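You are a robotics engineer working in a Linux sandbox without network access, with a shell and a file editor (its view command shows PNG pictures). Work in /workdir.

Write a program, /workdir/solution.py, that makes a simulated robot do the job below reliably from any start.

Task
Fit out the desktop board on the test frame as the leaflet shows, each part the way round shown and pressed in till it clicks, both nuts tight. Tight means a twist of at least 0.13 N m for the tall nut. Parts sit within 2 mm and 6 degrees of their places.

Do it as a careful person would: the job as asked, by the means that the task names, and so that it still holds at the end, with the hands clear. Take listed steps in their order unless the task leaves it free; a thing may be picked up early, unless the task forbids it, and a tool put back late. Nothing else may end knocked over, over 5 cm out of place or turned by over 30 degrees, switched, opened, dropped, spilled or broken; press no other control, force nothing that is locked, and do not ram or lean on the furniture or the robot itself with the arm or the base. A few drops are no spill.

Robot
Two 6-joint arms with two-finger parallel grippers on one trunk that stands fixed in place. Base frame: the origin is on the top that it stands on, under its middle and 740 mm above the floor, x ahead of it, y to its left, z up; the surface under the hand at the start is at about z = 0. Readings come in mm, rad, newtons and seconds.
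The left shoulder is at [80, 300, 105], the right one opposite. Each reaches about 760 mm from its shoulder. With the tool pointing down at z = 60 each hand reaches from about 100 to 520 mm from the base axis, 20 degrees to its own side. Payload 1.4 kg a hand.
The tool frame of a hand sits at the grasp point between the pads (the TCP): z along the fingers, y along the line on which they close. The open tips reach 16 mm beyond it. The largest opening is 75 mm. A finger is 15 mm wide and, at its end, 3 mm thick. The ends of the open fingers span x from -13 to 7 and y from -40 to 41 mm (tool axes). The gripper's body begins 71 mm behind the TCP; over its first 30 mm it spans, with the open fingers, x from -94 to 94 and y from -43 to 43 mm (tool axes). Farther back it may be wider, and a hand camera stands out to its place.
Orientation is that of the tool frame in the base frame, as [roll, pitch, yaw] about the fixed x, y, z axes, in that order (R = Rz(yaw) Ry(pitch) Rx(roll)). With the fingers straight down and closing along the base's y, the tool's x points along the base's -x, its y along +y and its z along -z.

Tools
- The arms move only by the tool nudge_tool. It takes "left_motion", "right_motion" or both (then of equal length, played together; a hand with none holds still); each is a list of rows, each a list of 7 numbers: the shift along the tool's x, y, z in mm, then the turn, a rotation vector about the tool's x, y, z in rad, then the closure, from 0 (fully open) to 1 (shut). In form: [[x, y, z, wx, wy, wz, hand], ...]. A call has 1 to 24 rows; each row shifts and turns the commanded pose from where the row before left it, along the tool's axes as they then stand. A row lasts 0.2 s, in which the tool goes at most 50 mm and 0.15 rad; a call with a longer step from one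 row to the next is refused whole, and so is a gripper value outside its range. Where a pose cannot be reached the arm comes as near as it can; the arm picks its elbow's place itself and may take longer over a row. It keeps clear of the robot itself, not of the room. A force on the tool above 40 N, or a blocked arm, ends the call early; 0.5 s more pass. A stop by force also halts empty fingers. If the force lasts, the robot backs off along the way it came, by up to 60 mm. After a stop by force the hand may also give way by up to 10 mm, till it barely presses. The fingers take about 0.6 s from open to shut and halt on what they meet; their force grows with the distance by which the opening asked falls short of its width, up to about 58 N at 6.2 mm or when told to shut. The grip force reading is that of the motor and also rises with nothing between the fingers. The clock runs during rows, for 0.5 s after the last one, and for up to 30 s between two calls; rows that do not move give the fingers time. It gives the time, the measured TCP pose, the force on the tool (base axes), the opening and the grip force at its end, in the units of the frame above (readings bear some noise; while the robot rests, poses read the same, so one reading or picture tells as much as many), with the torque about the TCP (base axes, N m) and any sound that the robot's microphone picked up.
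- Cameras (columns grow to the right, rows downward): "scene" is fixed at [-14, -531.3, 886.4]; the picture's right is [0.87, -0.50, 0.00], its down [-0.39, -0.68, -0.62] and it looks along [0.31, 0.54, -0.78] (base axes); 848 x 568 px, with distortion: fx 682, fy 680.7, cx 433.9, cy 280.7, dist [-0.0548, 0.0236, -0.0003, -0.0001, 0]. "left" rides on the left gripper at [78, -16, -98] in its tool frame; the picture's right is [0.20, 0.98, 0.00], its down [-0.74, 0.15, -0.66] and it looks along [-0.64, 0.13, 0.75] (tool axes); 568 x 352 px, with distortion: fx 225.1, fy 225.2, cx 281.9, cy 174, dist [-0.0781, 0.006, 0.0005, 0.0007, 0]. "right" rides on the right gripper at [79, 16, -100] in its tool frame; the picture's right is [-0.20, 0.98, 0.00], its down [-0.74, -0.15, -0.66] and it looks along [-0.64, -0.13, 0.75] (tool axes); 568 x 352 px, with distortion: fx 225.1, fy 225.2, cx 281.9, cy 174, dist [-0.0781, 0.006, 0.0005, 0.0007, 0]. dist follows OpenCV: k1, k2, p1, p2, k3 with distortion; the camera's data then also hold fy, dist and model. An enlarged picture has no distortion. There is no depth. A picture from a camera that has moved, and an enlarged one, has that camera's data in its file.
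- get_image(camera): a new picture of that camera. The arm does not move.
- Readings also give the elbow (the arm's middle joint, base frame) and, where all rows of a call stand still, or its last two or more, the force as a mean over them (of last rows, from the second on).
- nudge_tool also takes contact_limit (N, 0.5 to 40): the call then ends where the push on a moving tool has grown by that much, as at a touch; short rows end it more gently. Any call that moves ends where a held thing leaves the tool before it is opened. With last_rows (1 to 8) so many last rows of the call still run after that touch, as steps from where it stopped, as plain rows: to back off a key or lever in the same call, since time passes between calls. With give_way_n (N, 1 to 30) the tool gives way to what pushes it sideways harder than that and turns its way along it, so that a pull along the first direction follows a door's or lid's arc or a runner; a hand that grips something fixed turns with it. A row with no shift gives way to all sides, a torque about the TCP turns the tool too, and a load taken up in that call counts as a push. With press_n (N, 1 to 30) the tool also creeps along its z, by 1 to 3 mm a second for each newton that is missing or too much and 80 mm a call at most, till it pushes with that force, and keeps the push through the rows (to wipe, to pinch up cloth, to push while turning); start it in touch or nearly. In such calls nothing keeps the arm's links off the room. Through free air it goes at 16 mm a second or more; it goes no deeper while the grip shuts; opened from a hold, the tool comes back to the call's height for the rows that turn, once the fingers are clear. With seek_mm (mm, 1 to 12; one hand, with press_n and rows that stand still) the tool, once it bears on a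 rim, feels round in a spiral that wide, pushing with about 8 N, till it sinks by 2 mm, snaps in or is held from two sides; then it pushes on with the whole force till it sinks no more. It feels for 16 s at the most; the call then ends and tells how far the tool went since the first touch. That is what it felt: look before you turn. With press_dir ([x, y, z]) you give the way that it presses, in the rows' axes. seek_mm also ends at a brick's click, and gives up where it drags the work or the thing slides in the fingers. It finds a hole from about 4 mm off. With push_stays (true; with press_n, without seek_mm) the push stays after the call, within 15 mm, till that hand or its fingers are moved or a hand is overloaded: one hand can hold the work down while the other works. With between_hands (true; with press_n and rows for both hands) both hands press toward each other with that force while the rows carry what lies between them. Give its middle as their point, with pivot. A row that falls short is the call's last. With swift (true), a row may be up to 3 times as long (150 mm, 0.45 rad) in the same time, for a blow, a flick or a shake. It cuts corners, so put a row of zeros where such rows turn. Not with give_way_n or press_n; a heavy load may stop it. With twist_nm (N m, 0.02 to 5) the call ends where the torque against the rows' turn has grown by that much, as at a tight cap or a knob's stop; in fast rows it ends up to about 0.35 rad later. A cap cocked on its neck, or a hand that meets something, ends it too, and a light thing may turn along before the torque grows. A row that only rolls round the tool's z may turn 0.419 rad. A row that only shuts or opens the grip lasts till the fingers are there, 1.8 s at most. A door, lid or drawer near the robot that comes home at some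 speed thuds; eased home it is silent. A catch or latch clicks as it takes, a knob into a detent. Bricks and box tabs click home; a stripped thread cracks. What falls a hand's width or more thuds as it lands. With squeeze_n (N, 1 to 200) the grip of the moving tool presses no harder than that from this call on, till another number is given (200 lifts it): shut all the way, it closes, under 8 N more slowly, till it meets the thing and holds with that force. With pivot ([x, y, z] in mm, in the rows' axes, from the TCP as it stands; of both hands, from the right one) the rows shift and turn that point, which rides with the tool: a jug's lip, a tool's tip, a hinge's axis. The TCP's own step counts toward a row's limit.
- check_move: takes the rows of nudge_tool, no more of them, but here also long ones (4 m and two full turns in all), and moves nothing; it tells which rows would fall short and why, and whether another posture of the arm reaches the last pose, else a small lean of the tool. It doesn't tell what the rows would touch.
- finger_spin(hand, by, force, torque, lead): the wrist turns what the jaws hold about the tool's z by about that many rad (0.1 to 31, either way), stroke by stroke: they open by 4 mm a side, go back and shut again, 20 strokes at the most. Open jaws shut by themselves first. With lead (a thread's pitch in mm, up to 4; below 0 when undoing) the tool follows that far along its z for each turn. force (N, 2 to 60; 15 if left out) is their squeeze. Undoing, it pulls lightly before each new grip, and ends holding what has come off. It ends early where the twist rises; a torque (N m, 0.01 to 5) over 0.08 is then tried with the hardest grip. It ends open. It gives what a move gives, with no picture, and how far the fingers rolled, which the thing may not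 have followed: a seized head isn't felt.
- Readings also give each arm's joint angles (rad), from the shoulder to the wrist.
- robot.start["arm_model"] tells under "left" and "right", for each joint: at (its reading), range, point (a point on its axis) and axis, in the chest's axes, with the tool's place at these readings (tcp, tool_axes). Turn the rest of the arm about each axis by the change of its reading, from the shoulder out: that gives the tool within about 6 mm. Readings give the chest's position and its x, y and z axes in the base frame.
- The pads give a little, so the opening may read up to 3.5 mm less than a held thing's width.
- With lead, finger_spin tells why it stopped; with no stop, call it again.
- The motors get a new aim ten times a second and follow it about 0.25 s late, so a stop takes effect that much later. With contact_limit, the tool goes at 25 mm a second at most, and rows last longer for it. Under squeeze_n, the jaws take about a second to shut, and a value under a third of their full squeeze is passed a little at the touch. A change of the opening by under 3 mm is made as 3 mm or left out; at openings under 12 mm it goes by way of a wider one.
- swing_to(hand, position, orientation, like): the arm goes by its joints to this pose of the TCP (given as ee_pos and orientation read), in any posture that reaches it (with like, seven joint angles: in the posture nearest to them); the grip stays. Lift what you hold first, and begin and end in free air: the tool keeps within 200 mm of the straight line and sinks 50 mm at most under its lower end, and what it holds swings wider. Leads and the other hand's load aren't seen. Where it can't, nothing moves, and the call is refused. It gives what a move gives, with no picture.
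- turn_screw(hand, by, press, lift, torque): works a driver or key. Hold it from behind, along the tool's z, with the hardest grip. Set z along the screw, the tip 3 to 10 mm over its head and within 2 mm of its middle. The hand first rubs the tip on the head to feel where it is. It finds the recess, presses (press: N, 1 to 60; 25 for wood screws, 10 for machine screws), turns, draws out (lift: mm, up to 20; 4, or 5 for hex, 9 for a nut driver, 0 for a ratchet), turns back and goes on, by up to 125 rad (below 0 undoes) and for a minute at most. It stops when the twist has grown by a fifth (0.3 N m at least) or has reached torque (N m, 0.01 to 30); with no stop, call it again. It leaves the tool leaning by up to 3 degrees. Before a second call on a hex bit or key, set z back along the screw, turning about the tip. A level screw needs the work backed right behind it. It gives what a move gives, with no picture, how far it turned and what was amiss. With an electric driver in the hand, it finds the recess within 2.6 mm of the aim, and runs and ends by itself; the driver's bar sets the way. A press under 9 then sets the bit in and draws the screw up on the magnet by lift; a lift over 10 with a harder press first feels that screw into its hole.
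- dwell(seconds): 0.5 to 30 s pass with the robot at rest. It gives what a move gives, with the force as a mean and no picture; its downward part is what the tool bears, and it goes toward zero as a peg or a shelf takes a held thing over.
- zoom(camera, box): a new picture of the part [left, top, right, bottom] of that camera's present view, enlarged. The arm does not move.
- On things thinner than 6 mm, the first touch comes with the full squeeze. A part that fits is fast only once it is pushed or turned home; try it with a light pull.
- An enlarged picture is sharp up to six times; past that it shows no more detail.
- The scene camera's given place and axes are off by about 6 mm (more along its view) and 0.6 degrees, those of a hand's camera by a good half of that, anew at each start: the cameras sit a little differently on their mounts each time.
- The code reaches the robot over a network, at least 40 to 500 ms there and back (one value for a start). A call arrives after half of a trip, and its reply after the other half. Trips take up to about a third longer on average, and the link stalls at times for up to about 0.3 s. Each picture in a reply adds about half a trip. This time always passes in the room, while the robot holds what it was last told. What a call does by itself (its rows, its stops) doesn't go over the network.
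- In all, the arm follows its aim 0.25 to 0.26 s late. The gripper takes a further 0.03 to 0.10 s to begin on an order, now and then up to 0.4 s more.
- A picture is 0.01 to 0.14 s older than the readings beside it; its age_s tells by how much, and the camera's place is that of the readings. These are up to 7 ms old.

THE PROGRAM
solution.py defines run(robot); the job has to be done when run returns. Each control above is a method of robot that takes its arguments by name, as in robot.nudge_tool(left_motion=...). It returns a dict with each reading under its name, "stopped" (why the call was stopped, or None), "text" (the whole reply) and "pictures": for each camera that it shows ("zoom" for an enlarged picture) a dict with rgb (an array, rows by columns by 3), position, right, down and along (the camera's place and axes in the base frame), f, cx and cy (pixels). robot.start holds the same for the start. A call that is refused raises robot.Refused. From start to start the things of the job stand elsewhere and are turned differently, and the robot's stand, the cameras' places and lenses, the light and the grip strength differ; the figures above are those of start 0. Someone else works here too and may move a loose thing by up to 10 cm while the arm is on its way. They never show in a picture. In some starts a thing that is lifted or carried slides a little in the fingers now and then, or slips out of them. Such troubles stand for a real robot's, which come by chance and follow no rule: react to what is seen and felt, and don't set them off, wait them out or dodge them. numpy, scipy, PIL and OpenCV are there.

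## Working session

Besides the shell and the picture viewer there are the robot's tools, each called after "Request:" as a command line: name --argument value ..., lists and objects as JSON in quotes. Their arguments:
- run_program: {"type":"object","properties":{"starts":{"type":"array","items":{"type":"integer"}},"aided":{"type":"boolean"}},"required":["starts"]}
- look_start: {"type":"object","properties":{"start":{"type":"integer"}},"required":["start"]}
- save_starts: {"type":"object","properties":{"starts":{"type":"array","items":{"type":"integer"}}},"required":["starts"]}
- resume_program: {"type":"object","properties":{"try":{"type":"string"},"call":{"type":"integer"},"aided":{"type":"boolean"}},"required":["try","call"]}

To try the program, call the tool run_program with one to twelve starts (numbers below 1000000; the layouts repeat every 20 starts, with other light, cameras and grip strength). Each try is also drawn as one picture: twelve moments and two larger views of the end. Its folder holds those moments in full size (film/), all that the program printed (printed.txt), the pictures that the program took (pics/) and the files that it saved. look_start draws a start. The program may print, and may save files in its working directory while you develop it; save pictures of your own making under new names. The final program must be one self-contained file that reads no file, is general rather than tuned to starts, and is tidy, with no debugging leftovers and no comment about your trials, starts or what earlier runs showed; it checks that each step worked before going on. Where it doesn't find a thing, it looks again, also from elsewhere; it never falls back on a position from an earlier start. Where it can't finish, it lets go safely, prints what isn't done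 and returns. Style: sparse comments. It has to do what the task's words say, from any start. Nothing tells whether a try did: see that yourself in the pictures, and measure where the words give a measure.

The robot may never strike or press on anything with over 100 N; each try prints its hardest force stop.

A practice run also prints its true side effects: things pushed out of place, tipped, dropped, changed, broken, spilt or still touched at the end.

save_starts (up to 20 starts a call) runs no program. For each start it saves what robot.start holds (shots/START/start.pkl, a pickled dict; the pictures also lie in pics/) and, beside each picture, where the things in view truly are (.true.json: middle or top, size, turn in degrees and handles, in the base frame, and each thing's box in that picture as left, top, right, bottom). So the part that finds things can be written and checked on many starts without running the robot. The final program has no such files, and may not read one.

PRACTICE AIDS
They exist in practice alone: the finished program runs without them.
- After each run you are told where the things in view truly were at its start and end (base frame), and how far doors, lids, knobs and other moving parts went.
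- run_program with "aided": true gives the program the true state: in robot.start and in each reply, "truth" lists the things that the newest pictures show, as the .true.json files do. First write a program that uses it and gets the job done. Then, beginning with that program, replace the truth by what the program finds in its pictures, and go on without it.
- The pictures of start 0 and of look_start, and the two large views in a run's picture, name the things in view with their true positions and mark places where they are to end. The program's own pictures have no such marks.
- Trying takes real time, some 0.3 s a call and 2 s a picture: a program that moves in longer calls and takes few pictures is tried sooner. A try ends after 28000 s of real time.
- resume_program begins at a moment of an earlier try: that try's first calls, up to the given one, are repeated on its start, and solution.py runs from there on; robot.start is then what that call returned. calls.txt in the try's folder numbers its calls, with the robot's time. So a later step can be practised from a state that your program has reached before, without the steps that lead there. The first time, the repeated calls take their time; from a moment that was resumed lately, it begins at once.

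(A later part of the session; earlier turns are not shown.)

```bash
cd /workdir; wc -l src/*.py dev/*.py; ls runs
```

```text
   237 src/a_geom.py
   127 src/b_models.py
   143 src/c_parts.py
   240 src/d_vision.py
   225 src/e_find.py
   174 src/f_arm.py
   190 src/g_rig.py
    94 src/h_survey.py
   131 src/i_plan.py
   145 src/j_handle.py
   128 dev/base.py
     6 dev/build.py
    18 dev/c1.py
    92 dev/cad.py
    67 dev/cad2.py
    25 dev/cal0.py
    31 dev/dbg.py
    32 dev/det.py
    17 dev/det2.py
     2 dev/ed.py
    62 dev/exp1.py
    27 dev/exp2.py
    23 dev/exp3.py
    22 dev/fake.py
    24 dev/fit8.py
    14 dev/fit_board.py
    38 dev/fit_board2.py
    16 dev/fit_finger.py
    32 dev/fit_parts.py
    11 dev/fv.py
    19 dev/gk.py
    37 dev/gk2.py
    22 dev/grip0.py
    49 dev/hooks.py
    23 dev/k0.py
    34 dev/k1.py
    10 dev/mk_survey.py
    15 dev/mont.py
    18 dev/o1.py
    13 dev/ortho.py
    19 dev/pl.py
    45 dev/proxy.py
     9 dev/r1.py
     6 dev/r2.py
    18 dev/rect.py
    37 dev/refit.py
     8 dev/rp1.py
     2 dev/rp2.py
    41 dev/sfm.py
    43 dev/sfm2.py
     6 dev/show.py
  1706 dev/sol.py
  1304 dev/sol_old.py
    19 dev/trk.py
  5896 total
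002_start0
003_start0
004_start0
005_start0
006_start0
007_start0
007_start1
007_start2
008_start11
008_start12
008_start16
008_start17
008_start19
008_start3
008_start5
008_start7
008_start8
008_start9
009_start10
009_start13
009_start14
009_start15
009_start18
009_start4
009_start6
009_start7
009_start9
010_start0
011_start0
011_start1
011_start2
012_start0
013_start0
013_start1
013_start2
014_start1
015_start1
016_start1
```

```bash
cd /workdir; cat src/a_geom.py src/b_models.py
```

```text
"""Fits out the desktop board: model-based vision, self-calibration, planned grips and felt presses."""
import itertools
from functools import lru_cache

import cv2
import numpy as np
from scipy.optimize import least_squares
from scipy.spatial import cKDTree
from scipy.spatial.transform import Rotation

PI = np.pi
EX, EY, EZ = np.eye(3)


# ---------------------------------------------------------------- geometry

def spin(axis, a):
    """The turns by angles a about a main axis."""
    a, (i, j) = np.asarray(a, float), ((1, 2), (2, 0), (0, 1))[axis]
    R = np.zeros(a.shape + (3, 3))
    R[..., axis, axis] = 1
    R[..., i, i] = R[..., j, j] = np.cos(a)
    R[..., j, i] = np.sin(a)
    R[..., i, j] = -R[..., j, i]
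    return R


def rx(a):
    return spin(0, a)


def ry(a):
    return spin(1, a)


def rz(a):
    return spin(2, a)


def pose(R, p=(0, 0, 0)):
    T = np.zeros(np.broadcast_shapes(np.shape(R)[:-2], np.shape(p)[:-1]) + (4, 4))
    T[..., :3, :3], T[..., :3, 3], T[..., 3, 3] = R, p, 1
    return T


def shift(*p):
    return pose(np.eye(3), p[0] if len(p) == 1 else p)


def inv(T):
    R = np.swapaxes(T[..., :3, :3], -1, -2)
    return pose(R, -(R @ T[..., :3, 3:])[..., 0])


def app(T, P):
    return np.asarray(P, float) @ T[:3, :3].T + T[:3, 3]


def rmat(v):
    return cv2.Rodrigues(np.array(v, float))[0]


def rvec(R):
    s = np.array([R[2, 1] - R[1, 2], R[0, 2] - R[2, 0], R[1, 0] - R[0, 1]]) / 2
    c, n = (R[0, 0] + R[1, 1] + R[2, 2] - 1) / 2, np.linalg.norm(s)
    if c < -0.9:
        return Rotation.from_matrix(R[:3, :3]).as_rotvec()
    return s * np.arctan2(n, c) / n if n > 1e-12 else s


def step(x):
    return pose(rmat(x[3:6]), x[:3])


def twist(T):
    return np.r_[T[:3, 3], rvec(T)]


def norm(v):
    return float(np.linalg.norm(v))


def unit(v):
    return np.asarray(v, float) / max(norm(v), 1e-12)


def angle(a, b):
    return float(np.arccos(np.clip(unit(a) @ unit(b), -1, 1)))


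def swing(a, b):
    """The shortest turn that takes direction a to b."""
    axis = np.cross(a, b)
    if norm(axis) < 1e-9:
        axis = np.cross(a, EX if abs(unit(a)[0]) < 0.9 else EY)
    return rmat(unit(axis) * angle(a, b))


def turned(T, R, about):
    """Pose T turned by R (outer axes) about an outer point."""
    return pose(R, about - R @ about) @ T


def gap(A, B):
    return norm(A[:3, 3] - B[:3, 3]), norm(rvec(inv(A) @ B))


def blend(A, B, t):
    return pose(A[:3, :3] @ rmat(t * rvec(inv(A) @ B)), A[:3, 3] + t * (B[:3, 3] - A[:3, 3]))


# ---------------------------------------------------------------- solids

def loft(low, high, colour, top=None, round_=False, faint=False):
    """A convex solid between two polygons. Faint solids hide things but give no edges."""
    return [(np.array(low, float), np.array(high, float), colour, top or colour, round_, faint)]


def prism(outline, a0, a1, colour, axis=2, **style):
    return loft(np.insert(np.array(outline, float), axis, a0, 1), np.insert(np.array(outline, float), axis, a1, 1),
                colour, **style)


def block(x0, x1, y0, y1, z0, z1, colour, **style):
    return prism([(x0, y0), (x1, y0), (x1, y1), (x0, y1)], z0, z1, colour, **style)


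def box(x, y, sx, sy, z0, z1, colour, **style):
    return block(x - sx / 2, x + sx / 2, y - sy / 2, y + sy / 2, z0, z1, colour, **style)


def ring(x, y, d, n=20):
    a = np.arange(n) * 2 * PI / n
    return np.c_[x + d / 2 * np.cos(a), y + d / 2 * np.sin(a)]


def rod(x, y, d, z0, z1, colour, n=20, **style):
    return prism(ring(x, y, d, n), z0, z1, colour, round_=n > 8, **style)


def rounded(x, y, sx, sy, r):
    return [(x + np.sign(np.cos(a)) * (sx / 2 - r) + r * np.cos(a + d),
             y + np.sign(np.sin(a)) * (sy / 2 - r) + r * np.sin(a + d))
            for a in PI / 4 + np.arange(4) * PI / 2 for d in np.linspace(-PI / 4, PI / 4, 4)]


def wall(axis, a0, a1, inner, outer, z0, z1, bevel, colour, **style):
    """A wall along x (axis 0) or y, bevelled at the top of its inner side."""
    s = np.sign(outer - inner)
    return prism([(inner, z0), (outer, z0), (outer, z1), (inner + s * bevel, z1), (inner, z1 - bevel)],
                 a0, a1, colour, axis, **style)


def slab(outline, y0, y1, colour, **style):
    return prism(outline, y0, y1, colour, 1, **style)


def pocket(x, y, sx, sy, ix, iy, z0, z1, bevel, colour, **style):
    return sum((wall(0, x - sx / 2, x + sx / 2, y + s * iy / 2, y + s * sy / 2, z0, z1, bevel, colour, **style)
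                + wall(1, y - sy / 2, y + sy / 2, x + s * ix / 2, x + s * sx / 2, z0, z1, bevel, colour, **style)
                for s in (-1, 1)), [])


class Shape:
    """A union of convex solids, with its faces and edges."""

    def __init__(self, solids):
        self.solids = solids
        V, N, D, colours, E, faces, smooth, spans = [], [], [], [], [], [], [], []
        v0 = f0 = 0
        for low, high, colour, top, round_, faint in solids:
            n, P = len(low), np.vstack([low, high])
            i, j = np.arange(n), (np.arange(n) + 1) % n
            normals = np.vstack([np.cross(high[j] - low[i], high[i] - low[j]),
                                 np.cross(low[n // 3] - low[0], low[2 * n // 3] - low[0]),
                                 np.cross(high[n // 3] - high[0], high[2 * n // 3] - high[0])])
            points = np.vstack([(low[i] + low[j] + high[i] + high[j]) / 4, low.mean(0), high.mean(0)])
            normals *= np.sign(np.sum(normals * (points - P.mean(0)), 1))[:, None]
            normals /= np.maximum(np.linalg.norm(normals, axis=1), 1e-12)[:, None]
            V.append(P)
            N.append(normals)
            D.append(np.sum(normals * points, 1))
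            colours += [colour] * (n + 1) + [top]
            if not faint:
                E.append(v0 + np.vstack([np.c_[i, j], np.c_[i, j] + n, np.c_[j, j + n]]))
                faces.append(f0 + np.vstack([np.c_[i, 0 * i + n], np.c_[i, 0 * i + n + 1], np.c_[i, j]]))
                smooth += [False] * (2 * n) + [round_] * n
            spans.append((v0, v0 + 2 * n, f0, f0 + n + 2))
            v0, f0 = v0 + 2 * n, f0 + n + 2
        self.V, self.N, self.D = np.vstack(V), np.vstack(N), np.concatenate(D)
        self.colours = np.array(colours, float)
        self.E = np.vstack(E) if E else np.zeros((0, 2), int)
        self.faces = np.vstack(faces) if E else np.zeros((0, 2), int)
        self.smooth = np.array(smooth, bool)
        self.spans = np.array(spans)
        self.starts = self.spans[:, 0]
        self.lows, self.highs = np.minimum.reduceat(self.V, self.starts), np.maximum.reduceat(self.V, self.starts)
        self.low, self.high = self.V.min(0), self.V.max(0)
        self.centre, self.radius = (self.low + self.high) / 2, norm(self.high - self.low) / 2

    @lru_cache(maxsize=64)
    def cloud(self, spacing):
        """Points all over the surface."""
        points = []
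        for low, high, *_ in self.solids:
            for i in range(len(low)):
                a, b, c, d = low[i], low[i - 1], high[i], high[i - 1]
                for p, q, r, s in (a, b, c, d), (a, b, *[low.mean(0)] * 2), (c, d, *[high.mean(0)] * 2):
                    u = np.linspace(0, 1, int(max(norm(q - p), norm(s - r)) / spacing) + 2)[:, None, None]
                    v = np.linspace(0, 1, int(max(norm(r - p), norm(s - q)) / spacing) + 2)[:, None]
                    points.append(((p + u * (q - p)) * (1 - v) + (r + u * (s - r)) * v).reshape(-1, 3))
        points = np.vstack(points)
        points = points[np.argsort(-np.linalg.norm(points - self.centre, axis=1))]
        return points[np.unique(np.round(points / spacing), axis=0, return_index=True)[1]]

    def distance(self, P, reach):
        """How near points P come, up to reach; below zero if one lies inside."""
        P = P[np.all((P > self.low - reach) & (P < self.high + reach), 1)]
        if not len(P):
            return reach
        spans = self.spans[np.all((self.lows < P.max(0) + reach) & (self.highs > P.min(0) - reach), 1), 2:]
        if not len(spans):
            return reach
        counts = spans[:, 1] - spans[:, 0]
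        firsts = np.cumsum(counts) - counts
        faces = np.arange(counts.sum()) + np.repeat(spans[:, 0] - firsts, counts)
        return min(reach, float(np.maximum.reduceat(P @ self.N[faces].T - self.D[faces], firsts, 1).min()))


def clearance(P, scene, reach):
    """How near points P come to a scene, a list of shapes with their poses."""
    low, high = P.min(0), P.max(0)
    for shape, T in scene:
        centre = app(T, shape.centre)
        if norm(centre - np.clip(centre, low, high)) < shape.radius + reach:
            reach = min(reach, shape.distance((P - T[:3, 3]) @ T[:3, :3], max(reach, 0.0)))
    return reach


# ---------------------------------------------------------------- models
# The world frame sits on the middle of the board's top, with the robot's axes. Millimetres throughout.

TABLE_Z, MAT_Z = -29.5, -21.5
BLUE, GREEN, MAT, PINK = (.27, .43, .66), (.33, .58, .36), (.45, .64, .51), (.9, .68, .72)
RED, ORANGE, YELLOW, GOLD = (.85, .28, .24), (.9, .6, .2), (.95, .75, .2), (.85, .75, .42)
WHITE, CREAM, STEEL, GREY = (.9, .88, .85), (.88, .85, .72), (.75, .73, .7), (.62, .62, .63)
SLATE, BROWN, DARK, BLACK = (.47, .46, .45), (.4, .3, .22), (.27, .27, .28), (.14, .14, .14)
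CORNERS = list(itertools.product((-1, 1), repeat=2))
CPU_X, CPU_Y, STUD_Y = 8, -18, (-58, 22)
MAT_X, MAT_SIZE = -10, (280, 760)


def board_model():
    solids = prism(rounded(0, 0, 170, 202, 3), -1.6, 0, BLUE, round_=True)
    solids += prism(rounded(0, 0, 200, 236, 7.5), -18.2, -10.7, GREY, round_=True)
    solids += box(CPU_X, CPU_Y, 43.8, 43.8, 0, 4, DARK) + box(CPU_X, CPU_Y, 31, 31, 4, 4.05, GOLD)
    for u, v in CORNERS:
        solids += wall(0, CPU_X + u * 10.1, CPU_X + u * 21.9, CPU_Y + v * 19, CPU_Y + v * 21.9, 4, 6.6, 1.2, DARK)
        solids += wall(1, CPU_Y + v * 10.1, CPU_Y + v * 21.9, CPU_X + u * 19, CPU_X + u * 21.9, 4, 6.6, 1.2, DARK)
        solids += rod(80 * u, 96 * v, 5.3, 0, 0.6, STEEL, 12)
    solids += prism([(-22, 12), (-12.8, 12), (-22, 2.8)], 0, 0.05, ORANGE) + box(30, -80.5, 10, 3, 0, 0.05, ORANGE)
    for y in STUD_Y:
        solids += rod(CPU_X, y, 7, 0, 9, STEEL, 12, faint=True) + rod(CPU_X, y, 4, 9, 18.7, STEEL, 12)
        solids += loft(np.insert(ring(CPU_X, y, 4, 12), 2, 18.7, 1), np.insert(ring(CPU_X, y, 2.2, 12), 2, 19.9, 1),
                       STEEL, round_=True)
    for x in -46, -71:
        solids += box(x, -24, 1.8, 133.4, 0, 1, DARK, faint=True)
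        for s in -1, 1:
            solids += wall(1, -90.7, 42.7, x + s * 0.9, x + s * 3.5, 0, 7.45, 1.2, WHITE)
            solids += wall(0, x - 3.45, x + 3.45, s * 66.7 - 24, s * 72.85 - 24, 0, 17.1, 2.7, CREAM)
    for *size, height, colour in ((8, 66, 89.4, 7.2, 85, 1.95, 9.6, ORANGE), (38, 92, 29.5, 7.2, 24.5, 1.95, 9.6, WHITE),
                                  (68, 25, 8.55, 14.5, 4.6, 10.5, 9.1, CREAM), (30, -90, 56, 14, 51.3, 9.4, 11.05, WHITE),
                                  (68, -38, 8.6, 16, 5.3, 12.7, 12.5, (.5, .55, .6))):
        solids += pocket(*size, 0, height, 1.2, colour) + box(*size[:2], *size[4:], 0, 2, DARK, faint=True)
    solids += box(-52, 84, 22, 22, 0, 4.45, WHITE)
    for y in range(-44, 7, 10):
        solids += box(44, y, 7.6, 7.6, 0, 5.5, SLATE)
    for x, y in (52, 44), (42, 44), (72, -6), (56, -68), (46, -68):
        solids += rod(x, y, 6.5, 0, 7.55, (.5, .58, .7), 12, top=WHITE)
    for x, y in (53.2, 16.9), (28.6, 41.6), (-69.8, 86.3), (70.7, 79.1):
        solids += box(x, y, 7.1, 7.1, 0, 0.8, DARK)
    return solids


def bench_model():
    """The mat with the test frame's foot and the holders."""
    solids = prism(rounded(MAT_X, 0, *MAT_SIZE, 8), TABLE_Z, MAT_Z, BROWN, top=MAT, round_=True)
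    solids += box(0, 0, 208, 246, MAT_Z, -17.5, DARK, faint=True)
    for u, v in CORNERS:
        solids += box(91 * u, 123 * v, 33, 8, MAT_Z, -12, DARK, faint=True)
    for *size, top in ((15, 250, 19.4, 145.6, 8.2, 133.9, -8.4), (-35, 250, 19.4, 145.6, 8.2, 133.9, -8.4),
                       (60, -315, 63.5, 21.5, 51.4, 9.3, -13), (-70, -315, 17.3, 24.7, 5.3, 12.5, -12.5),
                       (-70, -245, 16.6, 22.5, 4.6, 10.6, -14.5)):
        solids += pocket(*size, MAT_Z, top, 0.5, PINK)
    for *size, top in ((20, -180, 96, 14, -14.5), (10, -187, 50, 7.5, -8.3), (60, -250, 37, 14, -14.5),
                       (-95, 175, 24, 24, -13.5)):
        solids += box(*size, MAT_Z, top, PINK, faint=True)
    for y in 250, 305:
        solids += rod(-95, y, 3.3, MAT_Z, -9.5, STEEL, 12)
    return solids + box(-137.2, 317, 14.1, 82, MAT_Z, MAT_Z + 0.05, CREAM, faint=True)


def room_model():
    """The table, and the space behind the mat where the leaflet stands."""
    return (block(-600, 600, -900, 900, TABLE_Z - 200, TABLE_Z, SLATE, faint=True),
            slab([(150, TABLE_Z), (600, TABLE_Z), (600, 250), (240, 250)], -900, 900, WHITE, faint=True))


def stand_model():
    """The robot's own fixed parts, in its base frame."""
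    solids = rod(15, 0, 150, 0, 90, GREY, 8, faint=True) + rod(15, 0, 80, 90, 900, GREY, 8, faint=True)
    for y in -300, 300:
        solids += box(60, y, 76, 205, 0, 22, DARK, faint=True) + rod(60, y, 100, 22, 135, DARK, 8, faint=True)
    return solids


FINGER = ((16, 6, -4.6, 0, 2.6), (8, 6.5, -12.2, 0, 3.9), (-2, 6.5, -20.8, 0.1, 5.55), (-14, 6.5, -31.9, 0.95, 8.15),
          (-28, 6.5, -44.1, 1.7, 14.15), (-42, 6.5, -62.7, 2.85, 19.9), (-52, 6.5, -95, 3, 25), (-67, 6.5, -95, 3, 25))
TIP = FINGER[0][0]


def finger_model(side, opening, sweep=0.0):
    cuts = [[(x, side * (opening / 2 + y), z)
             for x, y in ((front, inner), (back, inner), (back, outer + sweep), (front, outer + sweep))]
            for z, front, back, inner, outer in FINGER]
    return sum((loft(a, b, BLACK, faint=b[0][2] < -42) for a, b in zip(cuts, cuts[1:])), [])


def body_model(side):
    y = 16 * side
    return (block(-95, 14, -47, 47, -86, -59, BLACK, faint=True) + rod(-44, 0, 62, -145, -86, BLACK, 8, faint=True)
            + block(-97, -73, -22, 22, -112, -86, BLACK, faint=True)
            + block(-15, 75, min(y, 0) - 6, max(y, 0) + 6, -122, -108, BLACK, faint=True)
            + block(73, 105, y - 16, y + 16, -127, -91, BLACK, faint=True))


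@lru_cache(maxsize=256)
def hand_model(side, opening, own=False, slack=0.0):
    """A gripper in its tool frame, with the room it takes to open by slack; for its own camera, without the camera."""
    return Shape(finger_model(-1, opening, slack / 2) + finger_model(1, opening, slack / 2)
                 + body_model(side)[:1 if own else None])


def finger_cloud():
    finger = Shape(finger_model(1, 0))
    return np.vstack([P[(P[:, 2] > z0) & (P[:, 2] <= z1)] for P, z0, z1 in (
        (finger.cloud(2.5), 4, 99), (finger.cloud(5), -25, 4), (finger.cloud(11), -99, -25))])


BOARD, BENCH, STAND = Shape(board_model()), Shape(bench_model()), Shape(stand_model())
TABLE, BACKDROP = map(Shape, room_model())
FIXTURES, HOLDERS = Shape(BOARD.solids + BENCH.solids), Shape(BENCH.solids[1:])
FINGER_CLOUD, BODY_CLOUD = finger_cloud(), {side: Shape(body_model(side)).cloud(14) for side in (-1, 1)}
HERE = np.eye(4)


def hand_cloud(side, opening):
    finger = FINGER_CLOUD + opening / 2 * EY
    return np.vstack([finger, finger * [1, -1, 1], BODY_CLOUD[side]])


def ground(p):
    on_mat = (abs(p[0] - MAT_X) < MAT_SIZE[0] / 2) & (abs(p[1]) < MAT_SIZE[1] / 2)
    return np.where(on_mat, MAT_Z, TABLE_Z)
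```

```bash
cd /workdir; cat src/c_parts.py
```

```text
# ---------------------------------------------------------------- parts
# A part's frame has the axes that it has when fitted, and sits at the middle of its foot.

UP, DOWN, FACES, ENDS = np.eye(3), rx(PI), [rx(PI / 2), rx(-PI / 2)], [ry(PI / 2), ry(-PI / 2)]
LEVEL = rz(np.arange(12) * PI / 12)[..., 0]


class Grip:
    """A way to hold a part: the tool's pose G in the part's frame, and the width between the pads."""

    def __init__(self, G, width, cost, fits, plain=None):
        self.G, self.width, self.cost, self.fits, self.plain = G, width, cost, fits, plain or self

    def moved(self, G):
        return Grip(G, self.width, self.cost, self.fits, self.plain)


def pinches(point, axes, width, reaches=(8, 4.5), cost=0.0, fits=False):
    """Grips from all round a closing axis, whose fingertips reach so far beyond the point."""
    grips = []
    for y, k, reach, flip in itertools.product(np.reshape(axes, (-1, 3)), range(24), reaches, (1, -1)):
        z = rmat(y * k * PI / 12) @ (EY if y[2] else -EZ)
        G = pose(np.c_[np.cross(flip * y, z), flip * y, z], point) @ shift(1, 0, reach - TIP)
        grips.append(Grip(G, width, cost + 0.08 * (reaches[0] - reach), fits))
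    return grips


class Part:
    """A thing to fit, at one of its seats; its foot meets the socket entry mm above the seat.

    It looks alike when turned about z by one of its turns. Rests are the ways it may lie, holders where it may stand.
    """
    name, solids, grips, seats, rests, holders = "", [], [], [], [UP], []
    turns, entry, lean, drop, rolls = 1, 0.0, 0.7, 0.0, [0]

    def __init__(self):
        self.shape, self.twins = Shape(self.solids), pose(rz(np.arange(self.turns) * 2 * PI / self.turns))
        self.T = self.spread = self.seat = self.holder = self.in_hand = self.grip = None
        self.done = False

    def above(self, height):
        return self.seat @ shift(0, 0, height)

    def outline(self, T=None):
        return app(self.T if T is None else T, self.shape.cloud(self.shape.radius / 2))


class Processor(Part):
    name, seats, holders, entry = "processor", [(CPU_X, CPU_Y, 4)], [(-95, 175, -13.5)], 2.6
    solids = (prism([(-18.75, -18.75), (18.75, -18.75), (18.75, 18.75), (-12.75, 18.75), (-18.75, 12.75)], 0, 1.4, GREEN)
              + prism([(-12.75, 18.75), (-18.75, 12.75), (-18.75, 7.75), (-7.75, 18.75)], 1.4, 1.45, ORANGE)
              + prism(rounded(1, -1, 28.1, 28.1, 3), 1.4, 3.95, STEEL, round_=True))
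    grips, drop = pinches((0, 0, 0.6), [EX, EY], 37.5, (1.6,), fits=True), 1.8


class Cooler(Part):
    name, seats, turns, entry = "cooler", [(CPU_X, CPU_Y, 8)], 2, 11
    solids = box(0, 0, 54, 54, 0, 30.2, STEEL, top=GREY) + box(0, 0, 16.2, 94, 1, 3.2, STEEL)
    for y in -40, 40:
        solids += rod(0, y, 4.9, 3.2, 3.25, DARK, 12)
    for u, v in CORNERS:
        solids += box(22.6 * u, 26.1 * v, 8.6, 1.6, 30.2, 34, DARK) + box(26.1 * u, 22.6 * v, 1.6, 8.6, 30.2, 34, DARK)
    grips = pinches((0, 0, 23), EX, 54, (7,), fits=True) + pinches((0, 0, 23), EY, 54, (7,), 0.3, True)


class Nut(Part):
    name, seats, turns, entry, lean = "nut", [(CPU_X, y, 11.2) for y in STUD_Y], 24, 8.7, 0.2
    rests, holders = [ry(1.25), ry(1.5), ry(1.8), UP, DOWN], [(-95, y, MAT_Z) for y in (250, 305)]
    solids = rod(0, 0, 11, 0, 32, STEEL) + rod(0, 0, 17.5, 32, 44, STEEL) + rod(0, 0, 4.6, -0.05, 44.05, DARK, 12)
    grips = (pinches((0, 0, 38), LEVEL, 17.5, (7, 4.5), fits=True) + pinches((0, 0, 22), LEVEL, 11)
             + pinches((0, 0, 14), LEVEL, 11, cost=0.2))


class Fan(Part):
    name, seats, turns, entry = "fan", [(CPU_X, CPU_Y, 38.2)], 4, 3.8
    solids = (prism(rounded(0, 0, 50, 50, 3.2), 0, 15, BLACK, round_=True) + rod(0, 0, 46.8, 15, 15.03, BLACK, 28)
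              + rod(0, 0, 18.7, 15, 15.06, RED))
    grips = pinches((0, 0, 9.5), [EX, EY], 50, (5.5,), fits=True)


class Memory(Part):
    name, seats, entry = "memory stick", [(-46, -24, 1), (-71, -24, 1)], 16
    rests, holders = ENDS, [(x, 250, MAT_Z) for x in (15, -35)]
    solids = (box(0, 0, 1.3, 133, 0, 31, GREEN) + box(0, 0, 6.6, 126, 7.3, 32, RED)
              + box(0, 37, 5.5, 38.2, 32, 32.05, WHITE) + box(0, 37, 6.7, 38.2, 13.2, 27.1, WHITE))
    grips = pinches((0, 0, 24), EX, 6.6, (8,), fits=True) + pinches((0, 0, 16), EZ, 32, (4,), 1.0)
    for y in -35, 35:
        grips += pinches((0, y, 24), EX, 6.6, (8,), 0.4) + pinches((0, y, 16), EZ, 32, (4, 2.5), 1.2)


class Power(Part):
    name, seats, rests, holders, entry = "power module", [(30, -90, 2)], [UP] + FACES, [(60, -315, MAT_Z)], 9
    solids = (box(0, 0, 50.9, 8.6, 0, 9.2, WHITE) + box(0, 0, 52, 11, 9.2, 15, WHITE)
              + block(-23, 23, -5.1, -1.1, 15, 38, BLACK) + block(-19, 19, -1.1, 5.2, 16.5, 36, ORANGE))
    grips = (pinches((0, 0, 28), EY, 10.3, (8,), fits=True) + pinches((0, -3, 28), EX, 46, (6, 2.5), 0.5, True)
             + pinches((0, 0, 9), EX, 52, (7, 4, 2.5), 0.2))
    for x in -15, 15:
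        grips += pinches((x, 0, 9), EY, 11, (6,), 0.4) + pinches((x, -2.5, 19), EZ, 38, (6, 2.5), 0.8)


class Boot(Part):
    name, seats, rests, holders, turns, entry = "boot stick", [(68, -38, 2)], ENDS[:1], [(-70, -315, MAT_Z)], 2, 10.5
    solids = box(0, 0, 4.5, 12, 0, 11.2, STEEL) + prism(rounded(0, 0, 9.1, 18.3, 3.5), 11.2, 48, YELLOW, round_=True)
    grips = (pinches((0, 0, 39), EX, 9.1, (8,), fits=True) + pinches((0, 0, 39), EY, 18.3, (8, 3.5), 0.3, True)
             + pinches((0, 0, 18), EX, 9.1, cost=0.3) + pinches((0, 0, 18), EY, 18.3, (8, 3.5), 0.3))


class Beeper(Part):
    name, seats, holders, turns, entry = "beeper", [(68, 25, 1)], [(-70, -245, MAT_Z)], 2, 8
    rests = [ry(lean) @ rz(roll) for lean in (1.35, 1.57, 1.9) for roll in (0, 0.8, 1.6, 2.4)] + [UP, DOWN]
    rolls = np.arange(4) * PI / 4
    solids = box(0, 0, 4, 10, 0, 11.8, BLACK) + rod(0, 0, 12, 11.8, 22.5, BLACK)
    grips = (pinches((0, 0, 17.5), LEVEL, 12, (4.5,), fits=True) + pinches((0, 0, 4.8), EX, 4, (6, 4))
             + pinches((0, 0, 4.8), EY, 10, (4,), 0.3))


class Graphics(Part):
    name, seats, rests, holders, entry = "graphics card", [(8, 66, 2)], FACES, [(20, -180, MAT_Z)], 7.6
    solids = (block(-42, 28.6, -0.8, 0.8, 0, 5.4, GOLD) + block(31.4, 42, -0.8, 0.8, 0, 5.4, GOLD)
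              + box(0, 0, 84, 1.6, 5.4, 7.8, GREEN) + block(-72.2, 68, -0.8, 0.8, 7.8, 60, GREEN)
              + block(-44.4, 27.7, -10.7, -0.8, 14, 56.7, BLACK) + block(56, 68, -9.2, -0.8, 19.7, 45.8, BLUE)
              + block(68, 69.3, -15.3, 1.2, 7.9, 67.7, STEEL))
    grips = pinches((0, -4.95, 49), EY, 11.5, (8,), fits=True) + pinches((-8, -4.95, 21), EY, 11.5, (8,), 0.3)
    for x in -28, -8, 15:
        grips += pinches((x, 0, 30), EZ, 60, (6, 3), 0.6) + pinches((x, -7, 35.3), EZ, 42.7, (4.5,), 0.3)
    for x in -58, 42:
        grips += pinches((x, 0, 50), EY, 1.6, (8,), 1.0)
    grips += pinches((-57, 0, 33.9), EZ, 52.2, (6, 3), 1.8)


class Tester(Part):
    name, seats, rests, holders, entry = "test card", [(38, 92, 2)], FACES, [(60, -250, MAT_Z)], 7.6
    solids = (box(0, 0, 24, 1.6, 0, 7.4, GOLD) + slab(rounded(-2.7, 31.7, 55.8, 48.6, 2), -0.8, 0.8, RED, round_=True)
              + block(-16.7, 11.1, -7.2, -0.8, 34.3, 53.7, BLACK) + block(-12.7, 7.4, -2.3, -0.8, 8, 28.2, BLACK))
    grips = (pinches((0, -3.2, 46), EY, 8, (8,), fits=True) + pinches((-2.7, -0.75, 18), EY, 3.1, (8,), 0.4)
             + pinches((0, 0, 28), EZ, 56, (5, 2.5), 1.0))
    for z in 18, 32:
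        grips += pinches((-2.7, 0, z), EX, 55.8, (5, 2.5), 0.6)


KINDS = Processor, Cooler, Nut, Nut, Fan, Memory, Memory, Power, Boot, Beeper, Graphics, Tester
```

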